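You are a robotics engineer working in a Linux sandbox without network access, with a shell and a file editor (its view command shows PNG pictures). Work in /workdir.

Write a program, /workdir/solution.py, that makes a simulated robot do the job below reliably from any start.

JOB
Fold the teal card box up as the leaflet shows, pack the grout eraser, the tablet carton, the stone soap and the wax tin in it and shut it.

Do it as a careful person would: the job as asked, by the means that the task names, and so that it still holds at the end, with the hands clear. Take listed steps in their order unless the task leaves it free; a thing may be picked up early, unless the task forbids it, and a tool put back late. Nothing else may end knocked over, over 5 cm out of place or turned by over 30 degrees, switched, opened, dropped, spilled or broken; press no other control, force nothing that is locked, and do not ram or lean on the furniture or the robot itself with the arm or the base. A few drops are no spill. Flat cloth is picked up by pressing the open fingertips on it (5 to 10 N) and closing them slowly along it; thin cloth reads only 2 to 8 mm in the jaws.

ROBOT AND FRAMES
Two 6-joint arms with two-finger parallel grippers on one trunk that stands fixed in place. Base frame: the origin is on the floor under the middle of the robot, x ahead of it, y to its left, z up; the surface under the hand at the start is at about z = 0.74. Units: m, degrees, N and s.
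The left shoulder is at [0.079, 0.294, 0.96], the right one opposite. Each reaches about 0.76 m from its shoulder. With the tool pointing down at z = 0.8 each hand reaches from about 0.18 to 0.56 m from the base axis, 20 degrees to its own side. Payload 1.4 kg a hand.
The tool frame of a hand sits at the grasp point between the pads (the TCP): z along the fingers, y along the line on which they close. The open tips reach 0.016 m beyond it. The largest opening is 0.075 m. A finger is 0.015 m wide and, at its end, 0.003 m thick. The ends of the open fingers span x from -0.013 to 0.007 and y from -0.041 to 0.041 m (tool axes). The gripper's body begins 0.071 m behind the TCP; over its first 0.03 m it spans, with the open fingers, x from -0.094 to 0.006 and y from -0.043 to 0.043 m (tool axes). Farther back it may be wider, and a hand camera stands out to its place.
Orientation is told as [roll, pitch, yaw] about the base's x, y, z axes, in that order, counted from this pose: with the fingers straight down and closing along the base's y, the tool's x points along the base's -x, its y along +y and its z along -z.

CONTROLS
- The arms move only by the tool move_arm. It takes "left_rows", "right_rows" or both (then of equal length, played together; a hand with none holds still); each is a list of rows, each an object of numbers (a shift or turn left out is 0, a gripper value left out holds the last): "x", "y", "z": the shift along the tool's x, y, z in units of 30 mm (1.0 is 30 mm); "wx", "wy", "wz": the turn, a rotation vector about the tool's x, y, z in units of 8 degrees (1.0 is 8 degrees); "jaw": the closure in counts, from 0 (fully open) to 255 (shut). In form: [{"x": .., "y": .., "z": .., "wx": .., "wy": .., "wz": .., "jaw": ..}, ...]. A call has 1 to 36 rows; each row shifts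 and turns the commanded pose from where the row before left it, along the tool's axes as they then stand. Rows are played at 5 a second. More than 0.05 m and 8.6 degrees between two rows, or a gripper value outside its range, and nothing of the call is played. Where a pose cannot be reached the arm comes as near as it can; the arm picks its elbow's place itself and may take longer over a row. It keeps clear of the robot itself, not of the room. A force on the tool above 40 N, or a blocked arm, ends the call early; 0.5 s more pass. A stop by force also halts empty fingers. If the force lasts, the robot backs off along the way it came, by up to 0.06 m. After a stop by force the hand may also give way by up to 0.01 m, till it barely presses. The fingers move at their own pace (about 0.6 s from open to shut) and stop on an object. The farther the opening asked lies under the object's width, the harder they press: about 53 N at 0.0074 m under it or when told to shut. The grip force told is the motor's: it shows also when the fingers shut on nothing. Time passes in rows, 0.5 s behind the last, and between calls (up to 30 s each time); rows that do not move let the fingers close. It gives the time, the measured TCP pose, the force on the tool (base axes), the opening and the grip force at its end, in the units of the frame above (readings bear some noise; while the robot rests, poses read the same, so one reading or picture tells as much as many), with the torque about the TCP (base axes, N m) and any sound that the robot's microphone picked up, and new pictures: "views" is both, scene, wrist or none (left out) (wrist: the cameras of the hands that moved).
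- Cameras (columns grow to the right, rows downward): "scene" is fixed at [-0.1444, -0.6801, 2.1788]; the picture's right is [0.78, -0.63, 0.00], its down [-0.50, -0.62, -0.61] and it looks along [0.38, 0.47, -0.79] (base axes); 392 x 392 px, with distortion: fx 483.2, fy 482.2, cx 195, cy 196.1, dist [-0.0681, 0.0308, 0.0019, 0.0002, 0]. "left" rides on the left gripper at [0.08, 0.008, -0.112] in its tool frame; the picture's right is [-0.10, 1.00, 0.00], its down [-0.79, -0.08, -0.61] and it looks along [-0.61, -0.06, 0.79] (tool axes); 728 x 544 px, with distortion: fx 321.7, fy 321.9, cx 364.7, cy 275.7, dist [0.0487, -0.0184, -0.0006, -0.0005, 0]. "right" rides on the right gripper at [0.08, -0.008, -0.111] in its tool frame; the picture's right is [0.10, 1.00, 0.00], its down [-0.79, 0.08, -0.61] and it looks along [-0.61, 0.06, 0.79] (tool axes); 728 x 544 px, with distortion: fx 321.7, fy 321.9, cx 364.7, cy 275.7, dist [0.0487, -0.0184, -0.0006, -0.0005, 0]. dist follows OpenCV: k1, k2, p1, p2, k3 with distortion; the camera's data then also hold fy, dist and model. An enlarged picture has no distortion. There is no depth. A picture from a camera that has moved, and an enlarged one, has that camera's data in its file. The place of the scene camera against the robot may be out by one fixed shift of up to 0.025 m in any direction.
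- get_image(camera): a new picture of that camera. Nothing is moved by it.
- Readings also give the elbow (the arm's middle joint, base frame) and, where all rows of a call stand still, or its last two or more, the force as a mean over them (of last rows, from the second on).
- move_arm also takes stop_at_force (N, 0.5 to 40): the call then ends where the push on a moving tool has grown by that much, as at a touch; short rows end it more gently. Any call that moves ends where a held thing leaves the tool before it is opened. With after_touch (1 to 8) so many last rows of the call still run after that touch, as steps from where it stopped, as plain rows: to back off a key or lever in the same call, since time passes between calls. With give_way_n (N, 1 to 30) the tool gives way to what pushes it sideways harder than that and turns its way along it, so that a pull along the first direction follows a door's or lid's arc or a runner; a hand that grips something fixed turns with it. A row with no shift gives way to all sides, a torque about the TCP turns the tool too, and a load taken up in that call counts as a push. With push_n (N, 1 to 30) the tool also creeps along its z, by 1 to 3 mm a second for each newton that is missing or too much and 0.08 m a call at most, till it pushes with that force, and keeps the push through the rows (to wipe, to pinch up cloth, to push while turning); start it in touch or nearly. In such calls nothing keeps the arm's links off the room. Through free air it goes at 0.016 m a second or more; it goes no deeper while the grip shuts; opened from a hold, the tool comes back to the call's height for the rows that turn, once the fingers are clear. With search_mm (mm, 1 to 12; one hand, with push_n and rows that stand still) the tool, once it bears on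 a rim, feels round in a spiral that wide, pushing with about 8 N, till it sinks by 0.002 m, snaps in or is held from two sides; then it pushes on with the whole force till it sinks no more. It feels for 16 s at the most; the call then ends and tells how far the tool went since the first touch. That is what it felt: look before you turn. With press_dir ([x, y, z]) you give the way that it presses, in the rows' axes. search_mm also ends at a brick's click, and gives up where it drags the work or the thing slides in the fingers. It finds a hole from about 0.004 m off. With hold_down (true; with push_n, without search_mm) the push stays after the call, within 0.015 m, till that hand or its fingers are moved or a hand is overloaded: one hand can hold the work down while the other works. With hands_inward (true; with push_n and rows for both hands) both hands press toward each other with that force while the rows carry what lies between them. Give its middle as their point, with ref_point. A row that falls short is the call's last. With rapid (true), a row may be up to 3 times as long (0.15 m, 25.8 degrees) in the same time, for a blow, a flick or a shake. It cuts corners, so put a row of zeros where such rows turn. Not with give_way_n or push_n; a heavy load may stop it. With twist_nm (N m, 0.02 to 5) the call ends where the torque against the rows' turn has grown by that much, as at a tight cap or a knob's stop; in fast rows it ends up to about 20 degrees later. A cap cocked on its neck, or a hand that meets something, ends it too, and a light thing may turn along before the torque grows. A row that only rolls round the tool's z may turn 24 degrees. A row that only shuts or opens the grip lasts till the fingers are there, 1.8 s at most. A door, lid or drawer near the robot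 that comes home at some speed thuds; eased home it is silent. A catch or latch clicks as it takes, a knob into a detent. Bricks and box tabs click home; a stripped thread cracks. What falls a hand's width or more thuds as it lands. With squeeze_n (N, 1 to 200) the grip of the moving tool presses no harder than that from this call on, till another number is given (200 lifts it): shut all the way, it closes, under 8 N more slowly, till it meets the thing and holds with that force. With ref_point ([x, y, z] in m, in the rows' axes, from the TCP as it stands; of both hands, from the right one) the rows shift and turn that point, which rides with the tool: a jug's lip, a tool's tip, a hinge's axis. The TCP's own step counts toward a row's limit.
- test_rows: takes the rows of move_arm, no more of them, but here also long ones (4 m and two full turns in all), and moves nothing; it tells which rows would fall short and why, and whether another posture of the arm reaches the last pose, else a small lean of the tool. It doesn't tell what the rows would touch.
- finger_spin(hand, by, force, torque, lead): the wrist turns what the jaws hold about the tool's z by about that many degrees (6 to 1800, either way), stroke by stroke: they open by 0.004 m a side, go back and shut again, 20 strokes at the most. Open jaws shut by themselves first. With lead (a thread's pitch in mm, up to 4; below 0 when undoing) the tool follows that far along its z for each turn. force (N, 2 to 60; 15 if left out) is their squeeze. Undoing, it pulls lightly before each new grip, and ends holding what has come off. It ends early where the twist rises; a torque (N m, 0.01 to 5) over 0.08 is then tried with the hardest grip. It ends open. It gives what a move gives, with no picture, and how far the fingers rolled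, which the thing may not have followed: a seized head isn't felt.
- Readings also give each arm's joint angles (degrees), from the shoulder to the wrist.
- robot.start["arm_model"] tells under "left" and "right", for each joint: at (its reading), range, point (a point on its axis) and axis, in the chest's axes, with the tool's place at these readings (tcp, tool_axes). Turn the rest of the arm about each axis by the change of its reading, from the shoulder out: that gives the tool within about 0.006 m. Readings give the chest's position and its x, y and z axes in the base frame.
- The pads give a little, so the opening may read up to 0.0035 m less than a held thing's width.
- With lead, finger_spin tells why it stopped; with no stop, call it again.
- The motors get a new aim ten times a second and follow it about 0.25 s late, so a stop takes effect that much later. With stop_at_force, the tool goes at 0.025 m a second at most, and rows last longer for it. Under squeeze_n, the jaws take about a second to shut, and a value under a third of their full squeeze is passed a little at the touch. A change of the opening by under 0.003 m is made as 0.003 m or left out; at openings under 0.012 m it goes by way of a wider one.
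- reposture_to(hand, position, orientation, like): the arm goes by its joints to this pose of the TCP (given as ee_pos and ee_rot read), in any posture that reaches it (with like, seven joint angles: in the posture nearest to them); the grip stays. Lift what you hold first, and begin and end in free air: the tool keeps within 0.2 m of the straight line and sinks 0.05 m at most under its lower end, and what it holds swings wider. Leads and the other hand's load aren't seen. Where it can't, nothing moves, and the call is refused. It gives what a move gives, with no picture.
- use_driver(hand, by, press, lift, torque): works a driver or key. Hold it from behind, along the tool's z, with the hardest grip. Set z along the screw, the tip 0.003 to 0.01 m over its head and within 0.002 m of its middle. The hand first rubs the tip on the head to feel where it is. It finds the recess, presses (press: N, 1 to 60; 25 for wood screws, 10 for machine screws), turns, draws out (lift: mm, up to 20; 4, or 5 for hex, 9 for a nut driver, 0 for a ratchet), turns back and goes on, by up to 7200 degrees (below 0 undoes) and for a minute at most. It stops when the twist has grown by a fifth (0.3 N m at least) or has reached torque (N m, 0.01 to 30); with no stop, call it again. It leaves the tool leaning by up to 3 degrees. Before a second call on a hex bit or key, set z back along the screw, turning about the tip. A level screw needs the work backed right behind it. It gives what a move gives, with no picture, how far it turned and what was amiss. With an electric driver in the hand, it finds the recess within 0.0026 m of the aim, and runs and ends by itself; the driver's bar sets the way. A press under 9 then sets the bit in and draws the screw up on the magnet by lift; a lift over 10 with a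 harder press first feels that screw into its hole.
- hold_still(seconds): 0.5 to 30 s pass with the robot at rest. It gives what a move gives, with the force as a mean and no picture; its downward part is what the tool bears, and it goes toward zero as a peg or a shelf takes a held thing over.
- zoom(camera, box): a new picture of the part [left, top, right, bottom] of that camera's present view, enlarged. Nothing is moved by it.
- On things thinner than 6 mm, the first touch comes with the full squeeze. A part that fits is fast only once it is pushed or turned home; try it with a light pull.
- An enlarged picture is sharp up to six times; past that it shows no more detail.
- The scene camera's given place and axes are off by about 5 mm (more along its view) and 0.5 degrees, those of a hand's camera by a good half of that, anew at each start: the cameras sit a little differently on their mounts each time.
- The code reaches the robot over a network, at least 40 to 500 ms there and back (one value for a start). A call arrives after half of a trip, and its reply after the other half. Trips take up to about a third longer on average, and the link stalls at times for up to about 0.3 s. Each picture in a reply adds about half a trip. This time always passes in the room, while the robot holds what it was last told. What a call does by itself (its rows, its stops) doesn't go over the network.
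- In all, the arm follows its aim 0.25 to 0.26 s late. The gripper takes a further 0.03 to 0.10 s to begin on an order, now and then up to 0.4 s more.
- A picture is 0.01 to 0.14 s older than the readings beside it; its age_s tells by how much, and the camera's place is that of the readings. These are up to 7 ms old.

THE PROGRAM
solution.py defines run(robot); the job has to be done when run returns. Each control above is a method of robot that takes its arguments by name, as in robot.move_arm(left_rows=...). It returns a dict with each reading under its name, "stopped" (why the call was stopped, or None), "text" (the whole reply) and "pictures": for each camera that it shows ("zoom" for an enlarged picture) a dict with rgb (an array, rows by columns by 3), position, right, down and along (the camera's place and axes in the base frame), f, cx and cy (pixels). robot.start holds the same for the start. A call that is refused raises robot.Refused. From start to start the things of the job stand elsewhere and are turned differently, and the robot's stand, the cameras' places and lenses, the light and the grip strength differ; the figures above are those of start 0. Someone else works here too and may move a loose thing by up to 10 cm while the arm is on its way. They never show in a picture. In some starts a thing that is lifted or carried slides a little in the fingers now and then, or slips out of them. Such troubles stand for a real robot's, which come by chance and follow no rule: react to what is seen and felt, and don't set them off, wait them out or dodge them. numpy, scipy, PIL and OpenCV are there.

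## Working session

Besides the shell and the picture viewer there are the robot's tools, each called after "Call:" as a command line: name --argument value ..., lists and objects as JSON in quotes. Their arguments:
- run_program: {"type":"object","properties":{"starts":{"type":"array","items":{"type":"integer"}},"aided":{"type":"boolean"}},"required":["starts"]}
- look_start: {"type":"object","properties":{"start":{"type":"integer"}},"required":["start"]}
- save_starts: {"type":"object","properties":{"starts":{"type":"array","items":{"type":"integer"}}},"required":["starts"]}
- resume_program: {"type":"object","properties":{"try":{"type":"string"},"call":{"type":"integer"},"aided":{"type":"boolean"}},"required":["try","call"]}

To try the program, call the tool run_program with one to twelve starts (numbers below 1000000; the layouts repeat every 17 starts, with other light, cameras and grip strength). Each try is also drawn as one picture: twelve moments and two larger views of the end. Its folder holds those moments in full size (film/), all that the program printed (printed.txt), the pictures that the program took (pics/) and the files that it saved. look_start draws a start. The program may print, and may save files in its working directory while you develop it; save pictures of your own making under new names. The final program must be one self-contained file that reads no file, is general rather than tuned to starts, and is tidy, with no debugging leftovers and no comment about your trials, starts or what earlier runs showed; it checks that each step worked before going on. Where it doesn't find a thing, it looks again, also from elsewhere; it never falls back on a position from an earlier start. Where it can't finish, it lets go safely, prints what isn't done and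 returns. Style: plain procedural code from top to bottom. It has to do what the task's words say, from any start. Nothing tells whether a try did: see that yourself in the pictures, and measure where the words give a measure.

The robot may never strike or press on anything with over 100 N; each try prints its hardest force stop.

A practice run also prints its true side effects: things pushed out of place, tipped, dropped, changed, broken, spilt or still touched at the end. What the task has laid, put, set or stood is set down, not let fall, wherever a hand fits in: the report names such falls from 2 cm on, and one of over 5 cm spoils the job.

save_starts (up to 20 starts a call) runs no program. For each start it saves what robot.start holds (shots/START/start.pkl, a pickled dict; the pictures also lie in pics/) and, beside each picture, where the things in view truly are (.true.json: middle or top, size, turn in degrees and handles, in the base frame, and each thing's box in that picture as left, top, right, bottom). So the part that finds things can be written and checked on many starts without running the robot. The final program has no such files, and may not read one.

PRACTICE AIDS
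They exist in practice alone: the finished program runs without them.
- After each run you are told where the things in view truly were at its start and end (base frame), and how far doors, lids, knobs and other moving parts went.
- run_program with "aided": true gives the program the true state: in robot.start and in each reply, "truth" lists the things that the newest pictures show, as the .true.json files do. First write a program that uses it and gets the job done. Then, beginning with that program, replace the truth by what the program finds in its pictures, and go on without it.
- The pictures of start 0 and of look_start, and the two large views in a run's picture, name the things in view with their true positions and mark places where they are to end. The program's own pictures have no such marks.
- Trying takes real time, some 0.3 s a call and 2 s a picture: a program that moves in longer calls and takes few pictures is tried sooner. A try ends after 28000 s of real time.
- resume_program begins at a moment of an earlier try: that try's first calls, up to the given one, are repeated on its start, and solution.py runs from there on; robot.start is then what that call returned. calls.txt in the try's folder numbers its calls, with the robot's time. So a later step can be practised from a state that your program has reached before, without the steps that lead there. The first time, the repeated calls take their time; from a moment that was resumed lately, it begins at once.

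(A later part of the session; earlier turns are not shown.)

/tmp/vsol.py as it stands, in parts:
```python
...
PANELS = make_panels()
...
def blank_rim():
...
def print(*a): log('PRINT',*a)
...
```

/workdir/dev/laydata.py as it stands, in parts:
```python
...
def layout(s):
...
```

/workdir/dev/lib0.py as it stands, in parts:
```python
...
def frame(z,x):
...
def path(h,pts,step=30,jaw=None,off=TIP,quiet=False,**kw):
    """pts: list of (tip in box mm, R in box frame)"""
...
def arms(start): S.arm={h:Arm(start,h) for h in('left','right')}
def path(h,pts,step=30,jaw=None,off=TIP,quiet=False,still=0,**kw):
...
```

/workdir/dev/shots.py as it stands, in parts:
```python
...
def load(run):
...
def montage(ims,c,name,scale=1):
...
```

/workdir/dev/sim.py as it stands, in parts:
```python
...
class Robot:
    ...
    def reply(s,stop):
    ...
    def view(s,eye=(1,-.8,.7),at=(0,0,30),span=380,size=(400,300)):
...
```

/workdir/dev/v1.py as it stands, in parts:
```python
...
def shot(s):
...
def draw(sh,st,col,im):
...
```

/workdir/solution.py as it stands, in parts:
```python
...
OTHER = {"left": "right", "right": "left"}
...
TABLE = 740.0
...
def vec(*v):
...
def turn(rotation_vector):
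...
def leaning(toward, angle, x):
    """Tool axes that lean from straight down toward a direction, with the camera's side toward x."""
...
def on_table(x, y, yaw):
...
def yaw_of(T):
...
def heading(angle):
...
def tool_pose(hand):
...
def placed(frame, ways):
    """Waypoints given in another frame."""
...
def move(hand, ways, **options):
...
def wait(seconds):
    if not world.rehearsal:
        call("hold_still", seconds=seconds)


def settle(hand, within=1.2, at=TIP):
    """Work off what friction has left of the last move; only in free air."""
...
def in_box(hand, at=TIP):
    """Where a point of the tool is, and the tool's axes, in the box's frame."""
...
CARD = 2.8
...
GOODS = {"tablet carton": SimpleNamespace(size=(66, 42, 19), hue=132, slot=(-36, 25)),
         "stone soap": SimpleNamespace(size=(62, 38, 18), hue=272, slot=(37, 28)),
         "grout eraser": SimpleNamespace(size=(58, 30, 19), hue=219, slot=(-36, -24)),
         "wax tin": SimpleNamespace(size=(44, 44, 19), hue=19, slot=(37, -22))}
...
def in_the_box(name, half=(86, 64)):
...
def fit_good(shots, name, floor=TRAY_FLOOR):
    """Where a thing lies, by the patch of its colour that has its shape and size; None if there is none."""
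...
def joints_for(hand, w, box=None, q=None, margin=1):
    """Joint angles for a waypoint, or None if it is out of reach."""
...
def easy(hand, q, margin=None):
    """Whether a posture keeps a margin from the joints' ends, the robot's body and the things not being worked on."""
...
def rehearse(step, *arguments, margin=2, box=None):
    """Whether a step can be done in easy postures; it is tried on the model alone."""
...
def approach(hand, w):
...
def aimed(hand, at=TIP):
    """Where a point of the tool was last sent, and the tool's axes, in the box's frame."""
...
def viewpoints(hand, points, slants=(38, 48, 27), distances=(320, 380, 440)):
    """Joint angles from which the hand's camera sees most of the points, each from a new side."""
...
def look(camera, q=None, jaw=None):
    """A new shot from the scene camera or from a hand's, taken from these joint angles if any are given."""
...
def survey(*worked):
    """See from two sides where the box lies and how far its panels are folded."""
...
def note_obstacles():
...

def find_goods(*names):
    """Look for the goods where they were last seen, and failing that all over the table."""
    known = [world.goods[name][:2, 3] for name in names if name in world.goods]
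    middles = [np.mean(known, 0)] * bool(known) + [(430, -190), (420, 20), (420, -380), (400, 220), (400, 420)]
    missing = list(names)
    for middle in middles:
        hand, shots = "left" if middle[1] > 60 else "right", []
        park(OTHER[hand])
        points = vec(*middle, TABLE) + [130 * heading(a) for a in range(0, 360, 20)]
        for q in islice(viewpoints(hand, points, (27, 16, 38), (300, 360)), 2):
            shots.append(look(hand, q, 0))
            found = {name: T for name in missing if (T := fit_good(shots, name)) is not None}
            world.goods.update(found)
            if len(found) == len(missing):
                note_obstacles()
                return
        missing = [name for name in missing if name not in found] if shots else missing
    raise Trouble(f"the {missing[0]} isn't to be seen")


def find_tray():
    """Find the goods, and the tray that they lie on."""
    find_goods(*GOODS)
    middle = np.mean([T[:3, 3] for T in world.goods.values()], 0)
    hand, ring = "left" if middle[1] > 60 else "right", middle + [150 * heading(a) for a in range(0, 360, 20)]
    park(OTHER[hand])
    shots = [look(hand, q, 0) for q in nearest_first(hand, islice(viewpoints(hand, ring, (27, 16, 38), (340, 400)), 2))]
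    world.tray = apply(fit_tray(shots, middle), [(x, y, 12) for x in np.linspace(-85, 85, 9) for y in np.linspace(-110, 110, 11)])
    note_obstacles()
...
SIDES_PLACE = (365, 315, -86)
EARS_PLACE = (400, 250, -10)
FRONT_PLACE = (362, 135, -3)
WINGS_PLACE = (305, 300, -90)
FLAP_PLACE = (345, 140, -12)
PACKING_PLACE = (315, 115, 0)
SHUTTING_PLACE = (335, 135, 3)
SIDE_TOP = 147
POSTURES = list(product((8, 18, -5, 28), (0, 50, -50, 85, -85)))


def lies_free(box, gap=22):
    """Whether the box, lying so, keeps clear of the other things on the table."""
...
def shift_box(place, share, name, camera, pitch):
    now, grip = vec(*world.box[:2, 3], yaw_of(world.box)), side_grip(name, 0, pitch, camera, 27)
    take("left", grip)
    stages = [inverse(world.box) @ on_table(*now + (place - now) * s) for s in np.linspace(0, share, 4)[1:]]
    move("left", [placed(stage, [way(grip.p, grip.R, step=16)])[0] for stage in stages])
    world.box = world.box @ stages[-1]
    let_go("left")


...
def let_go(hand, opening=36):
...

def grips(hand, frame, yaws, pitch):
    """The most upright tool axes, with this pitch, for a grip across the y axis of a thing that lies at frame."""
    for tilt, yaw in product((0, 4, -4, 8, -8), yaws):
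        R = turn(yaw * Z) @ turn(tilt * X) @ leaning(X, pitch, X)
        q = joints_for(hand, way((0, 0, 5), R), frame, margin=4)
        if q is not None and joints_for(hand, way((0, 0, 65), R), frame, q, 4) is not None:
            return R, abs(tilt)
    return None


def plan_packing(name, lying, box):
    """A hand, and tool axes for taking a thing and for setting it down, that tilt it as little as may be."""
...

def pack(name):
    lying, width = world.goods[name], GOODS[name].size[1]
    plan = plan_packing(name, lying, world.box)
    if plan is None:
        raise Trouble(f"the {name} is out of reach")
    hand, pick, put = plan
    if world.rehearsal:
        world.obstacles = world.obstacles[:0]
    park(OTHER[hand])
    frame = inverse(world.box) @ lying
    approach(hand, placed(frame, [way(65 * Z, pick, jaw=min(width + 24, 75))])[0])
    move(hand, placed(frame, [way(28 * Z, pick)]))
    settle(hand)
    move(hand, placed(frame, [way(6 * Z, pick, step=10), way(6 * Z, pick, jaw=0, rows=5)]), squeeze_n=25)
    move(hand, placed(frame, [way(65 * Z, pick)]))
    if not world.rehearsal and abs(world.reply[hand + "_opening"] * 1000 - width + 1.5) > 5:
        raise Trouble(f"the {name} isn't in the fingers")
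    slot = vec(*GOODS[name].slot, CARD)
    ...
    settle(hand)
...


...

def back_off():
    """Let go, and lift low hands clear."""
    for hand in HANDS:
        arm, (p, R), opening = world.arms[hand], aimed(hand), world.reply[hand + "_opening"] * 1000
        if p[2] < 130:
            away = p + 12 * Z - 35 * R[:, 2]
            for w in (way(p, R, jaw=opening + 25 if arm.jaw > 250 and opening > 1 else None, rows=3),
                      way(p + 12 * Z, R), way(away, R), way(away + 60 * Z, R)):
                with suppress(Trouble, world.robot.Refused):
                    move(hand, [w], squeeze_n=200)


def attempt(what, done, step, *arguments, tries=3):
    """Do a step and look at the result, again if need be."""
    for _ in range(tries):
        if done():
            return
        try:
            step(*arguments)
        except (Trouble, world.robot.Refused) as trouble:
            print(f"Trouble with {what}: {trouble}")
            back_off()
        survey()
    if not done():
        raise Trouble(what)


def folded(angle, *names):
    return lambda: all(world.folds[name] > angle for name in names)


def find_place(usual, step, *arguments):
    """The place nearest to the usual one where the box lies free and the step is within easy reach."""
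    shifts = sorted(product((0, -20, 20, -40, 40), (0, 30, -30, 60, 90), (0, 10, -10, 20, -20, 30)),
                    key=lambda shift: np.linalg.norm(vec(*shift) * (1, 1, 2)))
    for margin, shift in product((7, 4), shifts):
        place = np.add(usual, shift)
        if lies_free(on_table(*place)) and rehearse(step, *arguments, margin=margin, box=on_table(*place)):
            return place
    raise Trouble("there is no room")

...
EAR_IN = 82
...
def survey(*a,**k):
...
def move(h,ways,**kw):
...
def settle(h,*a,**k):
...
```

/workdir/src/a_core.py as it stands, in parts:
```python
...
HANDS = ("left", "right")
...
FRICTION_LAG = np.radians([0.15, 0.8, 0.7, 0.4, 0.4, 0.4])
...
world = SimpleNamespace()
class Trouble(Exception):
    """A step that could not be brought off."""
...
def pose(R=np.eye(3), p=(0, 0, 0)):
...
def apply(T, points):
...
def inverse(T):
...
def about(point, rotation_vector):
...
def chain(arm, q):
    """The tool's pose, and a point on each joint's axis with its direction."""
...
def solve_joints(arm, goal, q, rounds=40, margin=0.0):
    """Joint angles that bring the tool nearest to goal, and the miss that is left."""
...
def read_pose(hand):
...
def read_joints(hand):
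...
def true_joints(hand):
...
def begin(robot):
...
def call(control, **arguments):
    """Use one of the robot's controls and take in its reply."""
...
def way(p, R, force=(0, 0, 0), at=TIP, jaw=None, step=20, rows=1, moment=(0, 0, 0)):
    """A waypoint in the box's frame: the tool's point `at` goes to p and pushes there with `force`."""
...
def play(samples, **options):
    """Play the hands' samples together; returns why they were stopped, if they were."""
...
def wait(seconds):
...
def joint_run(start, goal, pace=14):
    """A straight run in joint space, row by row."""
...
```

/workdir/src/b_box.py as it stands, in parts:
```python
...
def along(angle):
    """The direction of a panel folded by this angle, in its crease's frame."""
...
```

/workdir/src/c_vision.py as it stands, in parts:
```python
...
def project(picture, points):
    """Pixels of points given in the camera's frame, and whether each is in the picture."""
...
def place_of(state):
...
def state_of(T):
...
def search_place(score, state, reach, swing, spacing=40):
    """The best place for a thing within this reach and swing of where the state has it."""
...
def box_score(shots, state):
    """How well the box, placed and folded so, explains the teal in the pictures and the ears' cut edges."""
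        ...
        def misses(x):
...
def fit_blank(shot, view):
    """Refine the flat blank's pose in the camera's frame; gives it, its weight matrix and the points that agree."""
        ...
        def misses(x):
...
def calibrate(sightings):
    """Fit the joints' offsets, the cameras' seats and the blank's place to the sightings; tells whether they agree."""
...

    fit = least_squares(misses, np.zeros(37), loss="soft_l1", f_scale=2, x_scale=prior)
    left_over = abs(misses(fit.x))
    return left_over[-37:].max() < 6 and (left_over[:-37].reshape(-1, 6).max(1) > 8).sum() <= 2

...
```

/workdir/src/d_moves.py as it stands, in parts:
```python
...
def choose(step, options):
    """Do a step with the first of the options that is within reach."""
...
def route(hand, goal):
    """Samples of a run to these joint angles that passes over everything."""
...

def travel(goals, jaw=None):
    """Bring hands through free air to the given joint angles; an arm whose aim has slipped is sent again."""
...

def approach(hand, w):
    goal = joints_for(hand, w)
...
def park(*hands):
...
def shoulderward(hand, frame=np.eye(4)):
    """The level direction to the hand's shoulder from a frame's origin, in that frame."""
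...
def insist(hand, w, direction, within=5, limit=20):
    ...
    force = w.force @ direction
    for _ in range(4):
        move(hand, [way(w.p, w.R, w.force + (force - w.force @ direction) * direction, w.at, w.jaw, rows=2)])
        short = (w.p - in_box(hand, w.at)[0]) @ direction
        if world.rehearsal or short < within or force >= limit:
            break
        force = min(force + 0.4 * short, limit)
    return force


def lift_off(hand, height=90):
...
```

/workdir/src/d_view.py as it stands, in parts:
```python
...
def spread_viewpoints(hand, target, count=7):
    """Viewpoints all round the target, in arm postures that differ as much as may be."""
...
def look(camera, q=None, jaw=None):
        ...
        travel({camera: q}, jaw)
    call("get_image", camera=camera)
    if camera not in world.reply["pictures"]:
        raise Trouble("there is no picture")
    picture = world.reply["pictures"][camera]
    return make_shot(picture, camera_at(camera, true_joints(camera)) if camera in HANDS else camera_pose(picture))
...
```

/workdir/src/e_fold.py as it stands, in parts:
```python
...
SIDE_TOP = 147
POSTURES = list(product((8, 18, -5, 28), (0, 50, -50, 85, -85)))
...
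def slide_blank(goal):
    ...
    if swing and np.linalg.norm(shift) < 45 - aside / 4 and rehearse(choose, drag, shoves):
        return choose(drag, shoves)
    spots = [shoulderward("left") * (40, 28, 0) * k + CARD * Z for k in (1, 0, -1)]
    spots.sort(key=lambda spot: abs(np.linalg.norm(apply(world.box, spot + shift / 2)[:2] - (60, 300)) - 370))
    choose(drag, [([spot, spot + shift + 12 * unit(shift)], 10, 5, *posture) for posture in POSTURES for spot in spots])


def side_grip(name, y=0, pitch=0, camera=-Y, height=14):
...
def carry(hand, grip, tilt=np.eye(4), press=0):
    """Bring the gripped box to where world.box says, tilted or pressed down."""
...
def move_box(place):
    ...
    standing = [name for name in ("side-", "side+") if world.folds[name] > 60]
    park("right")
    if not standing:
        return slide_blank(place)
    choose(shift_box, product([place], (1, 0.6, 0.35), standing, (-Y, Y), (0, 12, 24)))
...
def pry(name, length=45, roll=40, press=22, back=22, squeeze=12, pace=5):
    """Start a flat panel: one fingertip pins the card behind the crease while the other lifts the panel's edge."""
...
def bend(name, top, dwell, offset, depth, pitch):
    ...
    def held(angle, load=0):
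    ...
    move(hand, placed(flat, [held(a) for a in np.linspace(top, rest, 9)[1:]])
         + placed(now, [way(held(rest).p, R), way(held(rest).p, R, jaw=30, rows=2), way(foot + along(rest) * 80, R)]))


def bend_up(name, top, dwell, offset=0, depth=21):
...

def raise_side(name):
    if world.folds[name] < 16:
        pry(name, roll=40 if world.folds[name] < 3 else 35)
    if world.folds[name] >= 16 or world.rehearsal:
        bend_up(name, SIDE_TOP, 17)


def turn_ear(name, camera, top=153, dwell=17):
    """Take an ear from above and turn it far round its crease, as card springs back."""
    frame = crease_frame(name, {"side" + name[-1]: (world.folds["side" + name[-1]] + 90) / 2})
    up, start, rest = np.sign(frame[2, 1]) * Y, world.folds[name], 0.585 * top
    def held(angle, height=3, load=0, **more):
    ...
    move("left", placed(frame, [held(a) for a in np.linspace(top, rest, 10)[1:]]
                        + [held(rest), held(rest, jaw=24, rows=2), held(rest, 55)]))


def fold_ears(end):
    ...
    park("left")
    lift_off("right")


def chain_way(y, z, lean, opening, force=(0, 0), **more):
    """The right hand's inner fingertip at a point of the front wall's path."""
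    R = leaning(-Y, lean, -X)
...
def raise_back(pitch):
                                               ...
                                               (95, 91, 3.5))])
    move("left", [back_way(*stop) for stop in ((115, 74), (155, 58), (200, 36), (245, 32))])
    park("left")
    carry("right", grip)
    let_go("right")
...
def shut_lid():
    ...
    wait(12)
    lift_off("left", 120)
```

```bash
cd /workdir && grep -h -A1 "cal res" runs/040*/log.txt | cut -c1-230 | grep -v '^--' | sed 's/cal res \[[0-9, ]*\]//' | head -16
```

```text
 [0.4 0.9 0.8 0.6 0.8 0.9] [0.8 1.1 1.1 1.2 1.8 1.6 1.5 0.7 1.  1.4 0.5 1.8 1.1 1.2]
gauge [ 0.   0.  -0.3] [-3.7 -1.3  0. ]
 [13.5 17.   8.   7.9 10.6 14.6] [ 1.9  2.4  1.1  1.1  0.8  1.3 13.1  1.2  2.1  2.6 50.9 49.3  1.4  3.1]
gauge [0.  0.  0.7] [-12.3   1.9   0. ]
 [0.8 1.  1.  0.7 0.6 0.8] [1.2 0.7 1.4 2.3 1.3 1.4 0.7 1.6 1.3 0.8 0.9 1.9 1.7 1.3]
gauge [0.  0.  0.2] [-3.2  4.2  0. ]
 [0.5 1.  0.6 0.7 0.4 0.9] [1.2 2.6 1.1 2.1 0.2 1.1 1.6 0.9 0.8 1.  1.2 0.6 1.8 1.4]
gauge [ 0.   0.  -0.4] [-3.  -0.5  0. ]
 [0.6 1.  0.9 0.5 0.5 0.6] [0.7 1.2 0.9 1.5 0.7 0.7 0.2 2.  0.9 1.3 0.6 2.  1.1 1.5]
gauge [ 0.   0.  -0.3] [-5.3 -3.3  0. ]
 [0.8 0.9 1.  0.3 1.1 1. ] [0.6 2.1 1.6 1.3 1.9 1.5 1.  1.8 2.2 0.7 1.  1.6 1.2 1.9]
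gauge [ 0.   0.  -0.1] [ 0.3 -0.3  0. ]
 [0.5 0.9 0.9 0.5 0.6 0.6] [0.5 0.6 0.8 0.7 1.1 0.7 1.2 1.7 1.9 1.3 1.5 1.3 1.4 1.9]
gauge [ 0.   0.  -0.5] [-5.2 -1.2  0. ]
 [1.  6.1 1.7 1.4 1.3 3. ] [ 1.1  2.4  4.8 22.5  4.3  1.9  2.4  0.7  1.2  2.4  1.4  1.4  1.1  2.7]
gauge [ 0.   0.  -0.3] [-7.6  1.7  0. ]
```

```bash
cd /workdir && cat > /tmp/t5.py <<'EOF'
exec(open('/workdir/dev/v1.py').read().split("if __name__")[0]); print=builtins.print
ims=[]
for r,idx in (('040_start10',(6,10,11)),('040_start9',(3,))):
    g=[s for s in load(r) if s['tag']=='cal']
    for i in idx:
        s=g[i]; sh=shot(s); B=s['was'][0]; im=cv2.imread(s['file']); F=dict.fromkeys(PANELS,0.); world.folds=F
        draw(sh,F|state_of(B),(0,0,255),im); state=search_place(lambda st:box_score([sh],st),F|state_of(B),80,20); v,w,k=fit_blank(sh,sh.view@place_of(state)); sh.view=v; draw(sh,F|{'x':0,'y':0,'yaw':0},(0,255,255),im) if 0 else None
        for p in project(sh.picture,apply(v,blank_rim()[0]))[0]: cv2.circle(im,tuple(int(x) for x in p),1,(0,255,255),-1)
        print(np.degrees(s['q']).round(),s['tool'][:3,3].round(),s['picture'].get('age_s')); ims.append(im)
montage(ims,4,'/workdir/dev/o.png',0.55)
EOF
python3 /tmp/t5.py; sed -n 20,31p runs/040_start10/calls.txt | tr '\n' ';'
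```

```text
[46. 61. 31. 74. 94.  5.] [425.  61. 900.] 0.128
[ 18.  70.  28.  78.  93. -42.] [553. 184. 845.] 0.107
[ 28.  54.  67.  57. 111. -93.] [535. 163. 831.] 0.126
[  58.   55.   62.   55.  110. -103.] [417.  91. 840.] 0.116
20 23.5 s get_image;21 25.1 s move_arm;22 25.2 s get_image;23 27.2 s move_arm;24 27.3 s get_image;25 29.4 s move_arm;26 29.6 s get_image;27 31.4 s move_arm;28 31.5 s get_image;29 34.4 s move_arm;30 34.5 s get_image;31 36.2 s move_arm;
```

View /workdir/dev/o.png

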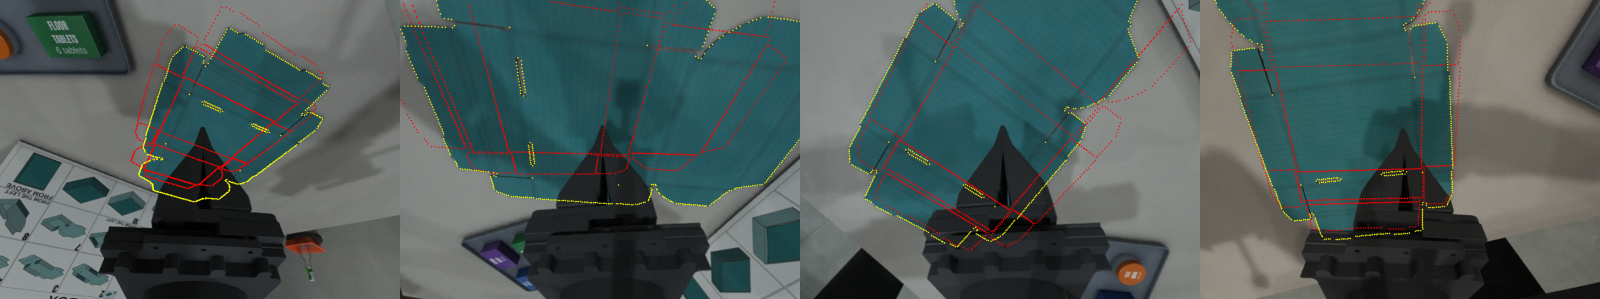

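```bash
cd /workdir && cat > /tmp/t5.py <<'EOF'
exec(open('/workdir/dev/v1.py').read().split("if __name__")[0]); print=builtins.print
for r in ('040_start10','040_start9'):
    class R: start=pickle.load(open(f"/workdir/shots/{r.split('start')[1]}/start.pkl",'rb'))
    begin(R); g=[s for s in load(r) if s['tag']=='cal']; B=world.box=g[0]['was'][0]
    Q={h:np.array(spread_viewpoints(h,apply(B,40*Y+70*(h=='right')*shoulderward(h)))) for h in HANDS}; out=[]
    for s in g:
        sh=shot(s); state=search_place(lambda st:box_score([sh],st),world.folds|state_of(B),80,20); v,w,k=fit_blank(sh,sh.view@place_of(state)); out.append((s['hand'],s['q'],v,w))
    bad=(6,10,11) if '10' in r else (3,); print(calibrate([o for i,o in enumerate(out) if i not in bad]))
    for i,(s,(h,q,v,w)) in enumerate(zip(g,out)):
        d=np.degrees(q-Q[h]); d=d[abs(d).max(1).argmin()]; true=world.box@inverse(v); T=true@inverse(world.arms[h].camera); dq=np.degrees(solve_joints(world.arms[h],T,q)[0]-q)
        if i in bad or i+1 in bad: print(i,np.degrees(q).round(),'q-plan',d.round(1),'seen-read',dq.round(1),s['picture']['age_s'])
EOF
python3 /tmp/t5.py
```

```text
True
5 [ 59.  56.  48.  63. 115.  57.] q-plan [-0.  -0.7  1.5 -0.9 -0.  -0. ] seen-read [ 0.1  0.1 -0.3  0.2  0.1  0.2] 0.102
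6 [46. 61. 31. 74. 94.  5.] q-plan [-0.3  0.1 -0.7  0.1  0.2 -0.4] seen-read [ 0.2 -0.1  1.2  0.1  0.2  0.1] 0.128
9 [ -6.  42.  73.  60.  62. -85.] q-plan [-0.3 -0.4  0.6 -0.3  0.3 -0.4] seen-read [ 0.1  0.2 -0.2  0.  -0.  -0.1] 0.109
10 [ 18.  70.  28.  78.  93. -42.] q-plan [ 0.1 -1.6  1.  -3.7 -0.1  0.1] seen-read [-0.1 -1.8 10.2 -2.4 -0.1 -0.1] 0.107
11 [ 28.  54.  67.  57. 111. -93.] q-plan [-0.   1.1 -1.   1.4 -0.3 -0.1] seen-read [-0.2 -0.1 -5.4  0.1  0.  -0. ] 0.126
True
2 [ 49.  73.  23.  82.  91. -91.] q-plan [ 0.   0.4 -0.8  0.5 -0.2  0. ] seen-read [ 0.1 -1.2  2.3 -1.3  0.1  0.2] 0.129
3 [  58.   55.   62.   55.  110. -103.] q-plan [-0.2  0.1 -0.9  0.4 -0.1 -0.1] seen-read [ 0.   1.  -3.9  1.3  0.4  0.3] 0.116
```

```bash
cd /workdir && cat > /tmp/ed.py <<'EOF'
def sub(p,a,b,n=1):
    p='/workdir/'+p; s=open(p).read(); assert a in s,(p,a); open(p,'w').write(s.replace(a,b) if n==0 else s.replace(a,b,n))
def cut(p,a,b,new):
    p='/workdir/'+p; s=open(p).read(); i=s.index(a); j=s.index(b,i) if b else len(s); open(p,'w').write(s[:i]+new+s[j:])
A,B,C,D,V,E,F,G='src/a_core.py src/b_box.py src/c_vision.py src/d_moves.py src/d_view.py src/e_fold.py src/f_pack.py src/g_main.py'.split()
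EOF
python3 - <<'EOF'
exec(open('/tmp/ed.py').read())
cut(V,'    call("get_image", camera=camera)','    picture = world','''    for _ in range(4):
        before = [read_joints(hand) for hand in HANDS]
        call("get_image", camera=camera)
        if np.degrees(abs(np.subtract([read_joints(hand) for hand in HANDS], before))).max() < 0.12:
            break
        wait(0.5)
    if camera not in world.reply["pictures"]:
        raise Trouble("there is no picture")
''')
cut(D,'def travel(','def approach','''def astray(hand):
    return not world.rehearsal and np.linalg.norm((read_pose(hand) - world.arms[hand].command)[:3, 3]) > 22


def travel(goals, jaw=None):
    """Bring hands through free air to the given joint angles; an arm whose aim has slipped is sent again."""
    for _ in range(2):
        samples = {}
        for hand, goal in goals.items():
            stops = [world.arms[hand].q, goal] if world.rehearsal else route(hand, goal)
            samples[hand] = [(q, np.zeros(6), jaw) for a, b in zip(stops, stops[1:]) for q in joint_run(a, b)]
            samples[hand].append(samples[hand][-1])
        stopped = play(samples, rapid=True)
        if stopped:
            raise Trouble(stopped)
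        if any(map(astray, goals)):
            wait(1)
        goals = {hand: goal for hand, goal in goals.items() if astray(hand)}
        if not goals:
            return
        for hand in goals:
            arm = world.arms[hand]
            arm.command, arm.q = chain(arm.told, read_joints(hand) + arm.lag * FRICTION_LAG)[0], true_joints(hand)


''')
sub(C,'''    fit = least_squares(misses, np.zeros(37), loss="soft_l1", f_scale=2, x_scale=prior)
    left_over = abs(misses(fit.x))
''','''    x = np.zeros(37)
    for loss in ("soft_l1", "cauchy"):
        x = least_squares(misses, x, loss=loss, f_scale=2.5, x_scale=prior).x
    left_over = abs(misses(x))
''')
# expected states
sub(E,'''        return choose(drag, shoves)
''','''        choose(drag, shoves)
        world.box = world.box @ about(pivot, swing * Z)
        return
''')
sub(E,'''for posture in POSTURES for spot in spots])
''','''for posture in POSTURES for spot in spots])
    world.box = world.box @ pose(p=shift)
''')
sub(E,'''way(foot + along(rest) * 80, R)]))
''','''way(foot + along(rest) * 80, R)]))
    world.folds[name] = rest
''')
sub(E,'''held(rest, 55)]))
''','''held(rest, 55)]))
    world.folds[name] = rest
''')
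sub(E,'''    park("right")
    carry("left", grip)
''','''    world.folds.update(front=38, top=20, inner=5)
    park("right")
    carry("left", grip)
''')
sub(E,'''    lift_off("right")
    park("right")
    lift_off("left")
''','''    lift_off("right")
    park("right")
    lift_off("left")
    world.folds.update(front=90, top=90, inner=90)
''')
sub(E,'''(245, 32))])
''','''(245, 32))])
    world.folds.update(back=35, lid=12)
''')
sub(E,'''    lift_off("left", 120)''','''    lift_off("left", 120)
    world.folds.update(back=85, lid=85, flap=90)''')
cut(E,'def raise_side(','def turn_ear','''def raise_side(name):
    if world.folds[name] > 15:
        return bend_up(name, SIDE_TOP, 17)
    pry(name, roll=40 if world.folds[name] < 3 else 35)
    world.folds[name] = 20
    if world.rehearsal:
        raise_side(name)


''')
EOF
grep -E "SURVEY|TROUBLE|Trouble|FAILED" runs/040_start0/log.txt | cut -c1-190
```

```text
  SURVEY [412. 212.] -113 box -3,-0,-1 z0 t0 side+:23 t 54.9 n 41
  SURVEY [414. 202.] -112 box 8,6,1 z1 t0 be+:-12 fe+:-11 t 89.0 n 47
  SURVEY [411. 198.] -112 box 5,-1,0 z0 t0 side-:26 be+:-12? fe+:-11? t 106.3 n 56
  SURVEY [414. 202.] -113 box -5,1,-1 z1 t0 be-:-12 fe-:-12 be+:-12? fe+:-11 t 139.2 n 62
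  SURVEY [423. 282.] 0 box -0,1,-0 z1 t0 be-:-12 fe-:-12 be+:-12? fe+:-11 t 151.8 n 68
  SURVEY [423. 282.] 0 box 0,0,0 z1 t0 be-:-12 be+:-12? t 232.4 n 84
  SURVEY [402. 279.] -10 box -1,-2,-0 z1 t0 be-:-12 be+:-12? t 243.4 n 90
  SURVEY [400. 283.] -9 box -3,4,1 z1 t0 front:39 be-:-12 be+:-12? t 269.1 n 104
  SURVEY [372. 143.] -8 box 3,2,1 z1 t0 front:38 be-:-12 be+:-12? t 280.4 n 110
PRINT Trouble with locking the front wall: stopped in row 6 (right hand): the held thing left the tool; the commanded pose is now the measured one
  SURVEY [383. 150.] -4 box 0,19,2 z26 t8 back:2 front:61 be-:-12 be+:-12 side+:85 t 308.8 n 128
  SURVEY [368. 144.] -9 box -2,3,-0 z1 t0 front:51 be-:-12 be+:-12? side+:85 t 319.5 n 134
  SURVEY [368. 144.] -8 box 0,0,1 z0 t0 inner:98 be-:-12 be+:-12 top:81 t 353.0 n 150
  SURVEY [366. 143.] -7 box -2,-1,1 z0 t0 top:83 t 432.6 n 166
  SURVEY [351. 153.] -82 box -2,-3,-0 z1 t0 top:83 t 444.8 n 172
  SURVEY [350. 148.] -83 box 5,-2,-1 z0 t0 back:3 lid:5? top:83 t 474.6 n 186
  SURVEY [350. 144.] -84 box 4,-0,-1 z0 t0 back:7 lid:6? top:83 t 504.3 n 200
  SURVEY [347. 138.] -84 box 6,-4,0 z0 t0 back:31 wing-:26? lid:3? top:83 t 534.0 n 214
  SURVEY [344. 146.] -85 box -8,-2,-1 z0 t0 back:32 wing-:94 top:83 t 573.4 n 220
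  SURVEY [314. 305.] -90 box -4,6,-0 z0 t0 back:32 wing-:94 top:83 t 584.9 n 226
  SURVEY [313. 309.] -90 box -4,-1,-0 z0 t0 back:31 wing-:94 wing+:92 top:83 t 628.7 n 232
  SURVEY [349. 145.] -12 box -1,4,-0 z0 t0 back:31 wing-:94 wing+:92? top:83 t 641.8 n 238
  SURVEY [347. 139.] -12 box -1,-6,0 z0 t0 back:32 wing-:94 flap:60 wing+:92 top:83 t 662.6 n 244
  SURVEY [355. 117.] 0 box -4,1,-0 z0 t0 back:32 wing-:94 flap:60? wing+:92? top:83 t 680.4 n 254
  SURVEY [298. 119.] 0 box -1,3,-0 z0 t0 back:32 wing-:94? flap:60? wing+:92 top:83 t 720.9 n 281
  SURVEY [333. 129.] -1 box -6,13,-1 z0 t0 back:32 wing-:94? flap:60? wing+:92 top:83 t 758.5 n 306
  SURVEY [336. 131.] 0 box 3,2,1 z0 t0 back:32 wing-:94? flap:60? wing+:92? top:83 t 811.4 n 345
  SURVEY [334. 124.] 0 box -2,-7,0 z0 t0 back:74 wing-:94 lid:56 flap:75 wing+:92 top:83 t 856.7 n 366
```

```bash
cd /workdir && python3 - <<'EOF'
exec(open('/tmp/ed.py').read())
cut(F,'def pack(name)',None,'''def offset_seen(hand, name, frame):
    """How a thing that should lie at this frame of the box's is seen to be shifted and turned against it."""
    expected = world.box @ frame
    seen = expected if world.rehearsal else fit_good([look(hand)], name, expected[2, 3] - TABLE)
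    if seen is None:
        return None
    offset = inverse(expected) @ seen
    return vec(*offset[:2, 3], 0), 0 if name == "wax tin" else (yaw_of(offset) + 90) % 180 - 90


def check_grip(hand, name):
    if not world.rehearsal and abs(world.reply[hand + "_opening"] * 1000 - GOODS[name].size[1] + 1.5) > 5:
        raise Trouble(f"the {name} isn't in the fingers")


def pack(name):
    """Take a thing across its width, with a last look from just above it, and set it down in its place in the box."""
    plan, width = plan_packing(name, world.goods[name], world.box), GOODS[name].size[1]
    if plan is None:
        raise Trouble(f"the {name} is out of reach")
    hand, pick, put = plan
    lying, slot = inverse(world.box) @ world.goods[name], pose(p=(*GOODS[name].slot, CARD))
    inside = in_the_box(name)
    if world.rehearsal:
        world.obstacles = world.obstacles[:0]
    park(OTHER[hand])
    approach(hand, placed(lying, [way(70 * Z, pick, jaw=min(width + (10 if inside else 24), 75))])[0])
    move(hand, placed(lying, [way(30 * Z, pick)]))
    shift, spin = offset_seen(hand, name, lying) or (100 * X, 0)
    if np.linalg.norm(shift) > 20 or abs(spin) > 20:
        raise Trouble(f"the {name} has been moved")
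    lying = lying @ pose(turn(spin * Z), shift)
    move(hand, placed(lying, [way(27 * Z, pick)]))
    settle(hand)
    move(hand, placed(lying, [way(6 * Z, pick, step=10), way(6 * Z, pick, jaw=0, rows=5)]), squeeze_n=25)
    move(hand, placed(lying, [way(70 * Z, pick)]))
    check_grip(hand, name)
    approach(hand, placed(slot, [way(70 * Z, put)])[0])
    move(hand, placed(slot, [way(32 * Z, put)]))
    check_grip(hand, name)
    shift, spin = offset_seen(hand, name, pose(p=(*in_box(hand)[0][:2], in_box(hand)[0][2] - 6))) or (0 * X, 0)
    if 4 < np.linalg.norm(shift) < 25 or 5 < abs(spin) < 30:
        slot = slot @ inverse(pose(turn(spin * Z), shift))
        move(hand, placed(slot, [way(32 * Z, put)]))
    settle(hand)
    move(hand, placed(slot, [way(6 * Z, put, step=10), way(6 * Z, put, jaw=width + 7, rows=3), way(70 * Z, put)]), squeeze_n=200)
    if not world.rehearsal:
        world.goods[name] = world.box @ pose(p=(*GOODS[name].slot, CARD))
''')
cut(V,'def find_goods(','def find_tray','''def find_goods(*names):
    """Look for the goods from where the hands are, then where they were last seen, and then all over the table."""
    known = [world.goods[name][:2, 3] for name in names if name in world.goods]
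    missing = list(names)

    def note(shots):
        found = {name: T for name in missing if (T := fit_good(shots, name)) is not None}
        world.goods.update(found)
        note_obstacles()
        return [name for name in missing if name not in found]

    low = min(HANDS, key=lambda hand: tool_pose(hand)[2, 3])
    if len(names) == 1 and tool_pose(low)[2, 3] < TABLE + 130:
        missing = note([look(low)])
    for middle in ([np.mean(known, 0)] if known else []) + [(430, -190), (420, 20), (420, -380), (400, 220), (400, 420)]:
        hand, shots = "left" if middle[1] > 60 else "right", []
        points = vec(*middle, TABLE) + [120 * heading(a) for a in range(0, 360, 20)]
        for q in islice(viewpoints(hand, points, (27, 16, 38), (300, 360)), 2 if missing else 0):
            if missing:
                park(OTHER[hand])
                shots.append(look(hand, q, 0))
                missing = note(shots)
    if missing:
        raise Trouble(f"the {missing[0]} isn't to be seen")


''')
cut(G,'def back_off',None,'''def back_off():
    """Set down what is held, let go, and lift low hands clear."""
    for hand in HANDS:
        (p, R), opening = aimed(hand), world.reply[hand + "_opening"] * 1000
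        gripping = world.arms[hand].jaw > 250 and opening > 1
        ways = [way((*p[:2], 12), R, step=10)] if gripping and opening > 20 and p[2] > 20 else []
        p = ways[0].p if ways else p
        if p[2] < 130:
            away = p + 12 * Z - 35 * R[:, 2]
            ways += [way(p, R, jaw=opening + 20 if gripping else None, rows=3), way(p + 12 * Z, R), way(away, R), way(away + 60 * Z, R)]
        for w in ways:
            with suppress(Trouble):
                move(hand, [w], squeeze_n=200)


def attempt(what, done, check, step, *arguments, tries=4):
    """Do a step and check on it, again if need be."""
    for _ in range(tries):
        if done():
            return
        try:
            step(*arguments)
        except Trouble as trouble:
            print(f"Trouble with {what}: {trouble}")
            back_off()
        try:
            check()
        except Trouble:
            back_off()
            check()
    if not done():
        raise Trouble(f"{what} didn't succeed")


def find_place(usual, step, *arguments):
    """The place nearest to the usual one where the box lies free and the step is within easy reach."""
    shifts = sorted(product((0, -20, 20, -40, 40), (0, 30, -30, 60, 90), (0, 10, -10, 20, -20, 30)),
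                    key=lambda shift: np.linalg.norm(vec(*shift) * (1, 1, 2)))
    for margin, shift in product((7, 4), shifts):
        place = np.add(usual, shift)
        if lies_free(on_table(*place)) and rehearse(step, *arguments, margin=margin, box=on_table(*place)):
            return place
    raise Trouble("there is no room")


def make_room(usual, step, *arguments):
    """Move the box if a step can't be done where it lies."""
    if not rehearse(step, *arguments):
        place = find_place(usual, step, *arguments)
        attempt("moving the box", lambda: rehearse(step, *arguments), survey, move_box, place, tries=14)


def at_place(usual, step, *arguments):
    make_room(usual, step, *arguments)
    step(*arguments)


def fold(what, names, least, usual, step, *arguments, tries=4, also=lambda: True):
    """Do a folding step till the panels are seen to stand at the least angle."""
    attempt(what, lambda: all(world.folds[name] > angle for name, angle in zip(names, least)) and also(),
            lambda: survey(*names), at_place, usual, step, *arguments, tries=tries)


def raise_sides():
    for name in ("side+", "side-"):
        fold("raising a side", [name], [80], SIDES_PLACE, raise_side, name, tries=9)
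    world.live += [name for name in PANELS if "ear" in name]


def close_front():
    chain_names = ["front", "top", "inner"]
    fold("folding the front ears", ["front ear+", "front ear-"], [EAR_IN] * 2, EARS_PLACE, fold_ears, "front")
    fold("raising the front wall", chain_names, [20], EARS_PLACE, start_front)
    world.clicks = 0
    fold("locking the front wall", chain_names, [78], FRONT_PLACE, lock_front, tries=6, also=lambda: world.clicks)
    locked = chain_names + ["front ear+", "front ear-", "side+", "side-"]
    world.folds.update(dict.fromkeys(locked, 90))
    world.live = [name for name in world.live if name not in locked]


def close_back():
    fold("folding the back ears", ["back ear+", "back ear-"], [EAR_IN] * 2, FRONT_PLACE, fold_ears, "back")
    fold("raising the back wall", ["back", "lid", "flap"], [25], FRONT_PLACE, choose, raise_back, [(15,), (25,), (35,)])


def shape_lid():
    for name in ("wing-", "wing+"):
        fold("folding a wing", [name], [86], WINGS_PLACE, bend_up, name, 154, 20, -10, 19)
    fold("folding the flap", ["flap"], [48], FLAP_PLACE, bend_up, "flap", 114, 0.5, 18, 19)


def packed(name):
    """Whether a thing lies in the box, clear of where the lid's wings and flap come down."""
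    return in_the_box(name, (78.5, 60))


def pack_rest():
    for name in GOODS:
        if not packed(name):
            pack(name)


def pack_goods():
    for _ in range(3):
        make_room(PACKING_PLACE, pack_rest)
        for name in GOODS:
            attempt(f"packing the {name}", lambda: packed(name), lambda: find_goods(name), at_place, PACKING_PLACE, pack, name, tries=5)
        survey()
        make_room(SHUTTING_PLACE, shut_lid)
        find_goods(*GOODS)
        if all(map(packed, GOODS)):
            return
    raise Trouble("the goods don't lie in the box")


def close_lid():
    fold("shutting the lid", ["back", "lid", "flap"], [78, 78], SHUTTING_PLACE, shut_lid)


def run(robot):
    begin(robot)
    steps = {"find the blank": find_blank, "find the goods": find_tray, "raise the sides": raise_sides,
             "fold and lock the front wall": close_front, "raise the back wall": close_back,
             "fold the lid's wings and flap": shape_lid, "pack the goods": pack_goods, "shut the lid": close_lid}
    try:
        for name in list(steps):
            steps[name]()
            del steps[name]
    except Trouble as trouble:
        print(f"Stopped, as {trouble}. Not done: {'; '.join(steps)}.")
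        back_off()
    for hand in HANDS:
        with suppress(Trouble):
            park(hand)
''')
sub(E,'SIDE_TOP = 147\n','SIDE_TOP = 147\nEAR_IN = 82\n')
sub(E,'''    world.box = world.box @ stages[-1]
    let_go("left")''','''    if not world.rehearsal:
        world.goods = {name: world.box @ stages[-1] @ inverse(world.box) @ T if in_the_box(name) else T for name, T in world.goods.items()}
    world.box = world.box @ stages[-1]
    let_go("left")''')
EOF
cat > /tmp/t6.py <<'EOF'
exec(open('/workdir/dev/reach.py').read())
import builtins,sys,time; print=builtins.print; sys.path.insert(0,'/workdir/dev')
from laydata import layout
BK={k:90 for k in PANELS}|{'floor':0,'back':33,'lid':8,'flap':60}
for k in range(int(sys.argv[1]),17,2):
    L=layout(k); world.folds=dict(BK); world.goods={n:on_table(*L[n])@pose(p=4*Z) for n in GOODS}
    tr=L.get('grey goods tray') or (*np.mean([L[n][:2] for n in GOODS],0),L['wax tin'][2]); world.box=B(340,300,0)
    world.tray=apply(on_table(*tr), [(x, y, 12) for x in np.linspace(-85, 85, 9) for y in np.linspace(-110, 110, 11)]); note_obstacles(); t0=time.time(); out=''
    for yaw in (-10,0,10):
      for y in (110,140,170):
        for x in (300,325,350):
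            b=B(x,y,yaw); out+='x' if not lies_free(b) else ('#' if rehearse(shut_lid,margin=5,box=b) else 'o') if rehearse(pack_rest,margin=5,box=b) else '.'
        out+=' '
      out+='| '
    print(k,out,round(time.time()-t0),[(plan_packing(n,world.goods[n],B(325,125,0)) or '-')[0][0] for n in GOODS],flush=True)
EOF
cat > dev/m2.py <<'EOF'
EOF
cat src/[a-y]_*.py > solution.py; (timeout 550 python3 /tmp/t6.py 0 > /tmp/a0.txt & timeout 550 python3 /tmp/t6.py 1 > /tmp/a1.txt; wait); sort -n /tmp/a0.txt /tmp/a1.txt
```

```text
0 xxx ... ... | xxx ... ... | .xx ... ... |  3 ['r', 'r', 'r', 'r']
1 oo. ... ... | ... ... ... | ... ... ... |  6 ['r', 'r', 'r', 'r']
2 ... ... ... | ..# ... ... | ..# ... ... |  5 ['r', 'r', 'r', 'r']
3 xxx xxx xxx | xxx xxx xxx | xxx xxx xxx |  0 ['r', 'r', 'r', 'r']
4 ... ... ... | ..# ... ... | ..# ... ... |  5 ['r', 'r', 'r', 'r']
5 ... ... ... | ..# ... ... | ..# ... ... |  6 ['r', 'r', 'r', 'r']
6 ... ... ... | ..# ... ... | ..# ... ... |  7 ['r', 'r', 'r', 'r']
7 ... ... ... | ... ... ... | ... ... ... |  5 ['r', 'r', 'r', 'r']
8 ... ... ... | ..# ... ... | ..# ... ... |  5 ['r', 'r', 'r', 'r']
9 ... ... ... | ..# ... ... | ..# ... ... |  6 ['r', 'r', 'r', 'r']
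10 ... ... ... | ... ... ... | ... ... ... |  6 ['r', 'r', 'r', 'r']
11 ..x ... ... | ..# ... ... | ..# ... ... |  5 ['r', 'r', 'r', 'r']
12 ... ... ... | ... ... ... | ... ... ... |  6 ['r', 'r', 'r', 'r']
13 ... ... ... | ..# ... ... | ..# ... ... |  5 ['r', 'r', 'r', 'r']
14 ... ... ... | ..# ... ... | ..# ... ... |  4 ['r', 'r', 'r', 'r']
15 ... ... ... | ..# ... ... | ..# ... ... |  4 ['r', 'r', 'r', 'r']
16 xxx ... ... | .xx ... ... | .xx ... ... |  3 ['r', 'r', 'r', 'r']
```

```bash
cd /workdir && python3 - <<'EOF'
exec(open('/tmp/ed.py').read())
cut(F,'def grips(','def offset_seen','''def grips(hand, frame, yaws, tilts):
    """By pitch, the least tilted tool axes within easy reach for a grip across a thing that lies at frame."""
    found = {}
    for pitch, tilt, yaw in product((0, 7, 14, 21, 28), tilts, yaws):
        if pitch not in found:
            R = turn(tilt * X) @ turn(yaw * Z) @ leaning(X, pitch, X)
            qs = (joints_for(hand, way(height * Z, R), frame) for height in (70, 6))
            if all(q is not None and easy(hand, q, world.rehearsal or 2) for q in qs):
                found[pitch] = R, abs(tilt)
    return found


def plan_packing(name):
    """A hand, and tool axes for taking a thing and for setting it down, that tilt it as little as may be."""
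    slot, any_way = world.box @ pose(p=(*GOODS[name].slot, CARD)), name == "wax tin"
    for hand in ("right", "left"):
        puts = grips(hand, slot, (0, 180, 30, -30, 60, -60)[:6 if any_way else 2], (0, 8, 16)[:3 if GOODS[name].slot[1] > 0 else 1])
        takes = puts and grips(hand, world.goods[name], range(0, 360, 45 if any_way else 180), (0, 7, -7))
        plans = [(abs(a - b) + 0.1 * a + takes[a][1] + puts[b][1] / 2, a, b) for a, b in product(takes, puts) if abs(a - b) < 15]
        if plans:
            return hand, takes[min(plans)[1]][0], puts[min(plans)[2]][0]
    raise Trouble(f"the {name} is out of reach")


''')
cut(F,'    plan, width = plan_packing','    park(OTHER','''    world.obstacles, width, inside = world.obstacles[:0], GOODS[name].size[1], in_the_box(name)
    hand, pick, put = plan_packing(name)
    lying, slot = inverse(world.box) @ world.goods[name], pose(p=(*GOODS[name].slot, CARD + abs(put[2, 1]) * width / 2))
''')
EOF
sed -i 's/,\[(plan_packing.*GOODS\],flush/,flush/' /tmp/t6.py; cat src/[a-y]_*.py > solution.py; (timeout 550 python3 /tmp/t6.py 0 > /tmp/a0.txt & timeout 550 python3 /tmp/t6.py 1 > /tmp/a1.txt; wait); sort -n /tmp/a0.txt /tmp/a1.txt; python3 -c "
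import numpy as np;exec(open('/workdir/dev/reach.py').read());import builtins;builtins.print(turn(8*X)@leaning(X,0,X))"
```

```text
0 xxx ooo ooo | xxx ..# ##o | .xx .o# .o. |  8
1 ooo ooo ooo | ..# ..# ##o | .o# .o# ... |  16
2 ooo ooo ooo | ..# ..# ##o | .o# .o# ... |  11
3 xxx xxx xxx | xxx xxx xxx | xxx xxx xxx |  0
4 ooo ooo ooo | ..# ..# ##o | .o# .o# ... |  11
5 ooo ooo ooo | ..# ..# ##o | .o# .o# ... |  13
6 ooo ooo ooo | ..# ..# ##o | .o# .o# ..# |  12
7 ooo ooo ooo | ..# ..# ##o | .o# .o# .o# |  12
8 ooo ooo ooo | ..# ..# ##o | .o# .o# ... |  12
9 ooo ooo ooo | ..# ..# ##o | .o# .o# ... |  13
10 ooo ooo ooo | ..# ..# ##o | .o# .o# ... |  16
11 oox ooo ooo | ..# ..# ##o | .o# .o# .o. |  13
12 ooo ooo ooo | ..# ..# ##o | .o# .o# .o. |  13
13 ooo ooo ooo | ..# ..# ##o | .o# .o# ... |  11
14 ooo ooo ooo | ..# ..# ##o | .o# .o# ... |  9
15 ooo ooo ooo | ..# ..# ##o | .o# .o# ... |  10
16 xxx ooo ooo | .xx ..# ##o | .xx .o# .o. |  9
[[ 1.          0.          0.        ]
 [ 0.         -0.99026807  0.1391731 ]
 [ 0.         -0.1391731  -0.99026807]]
```

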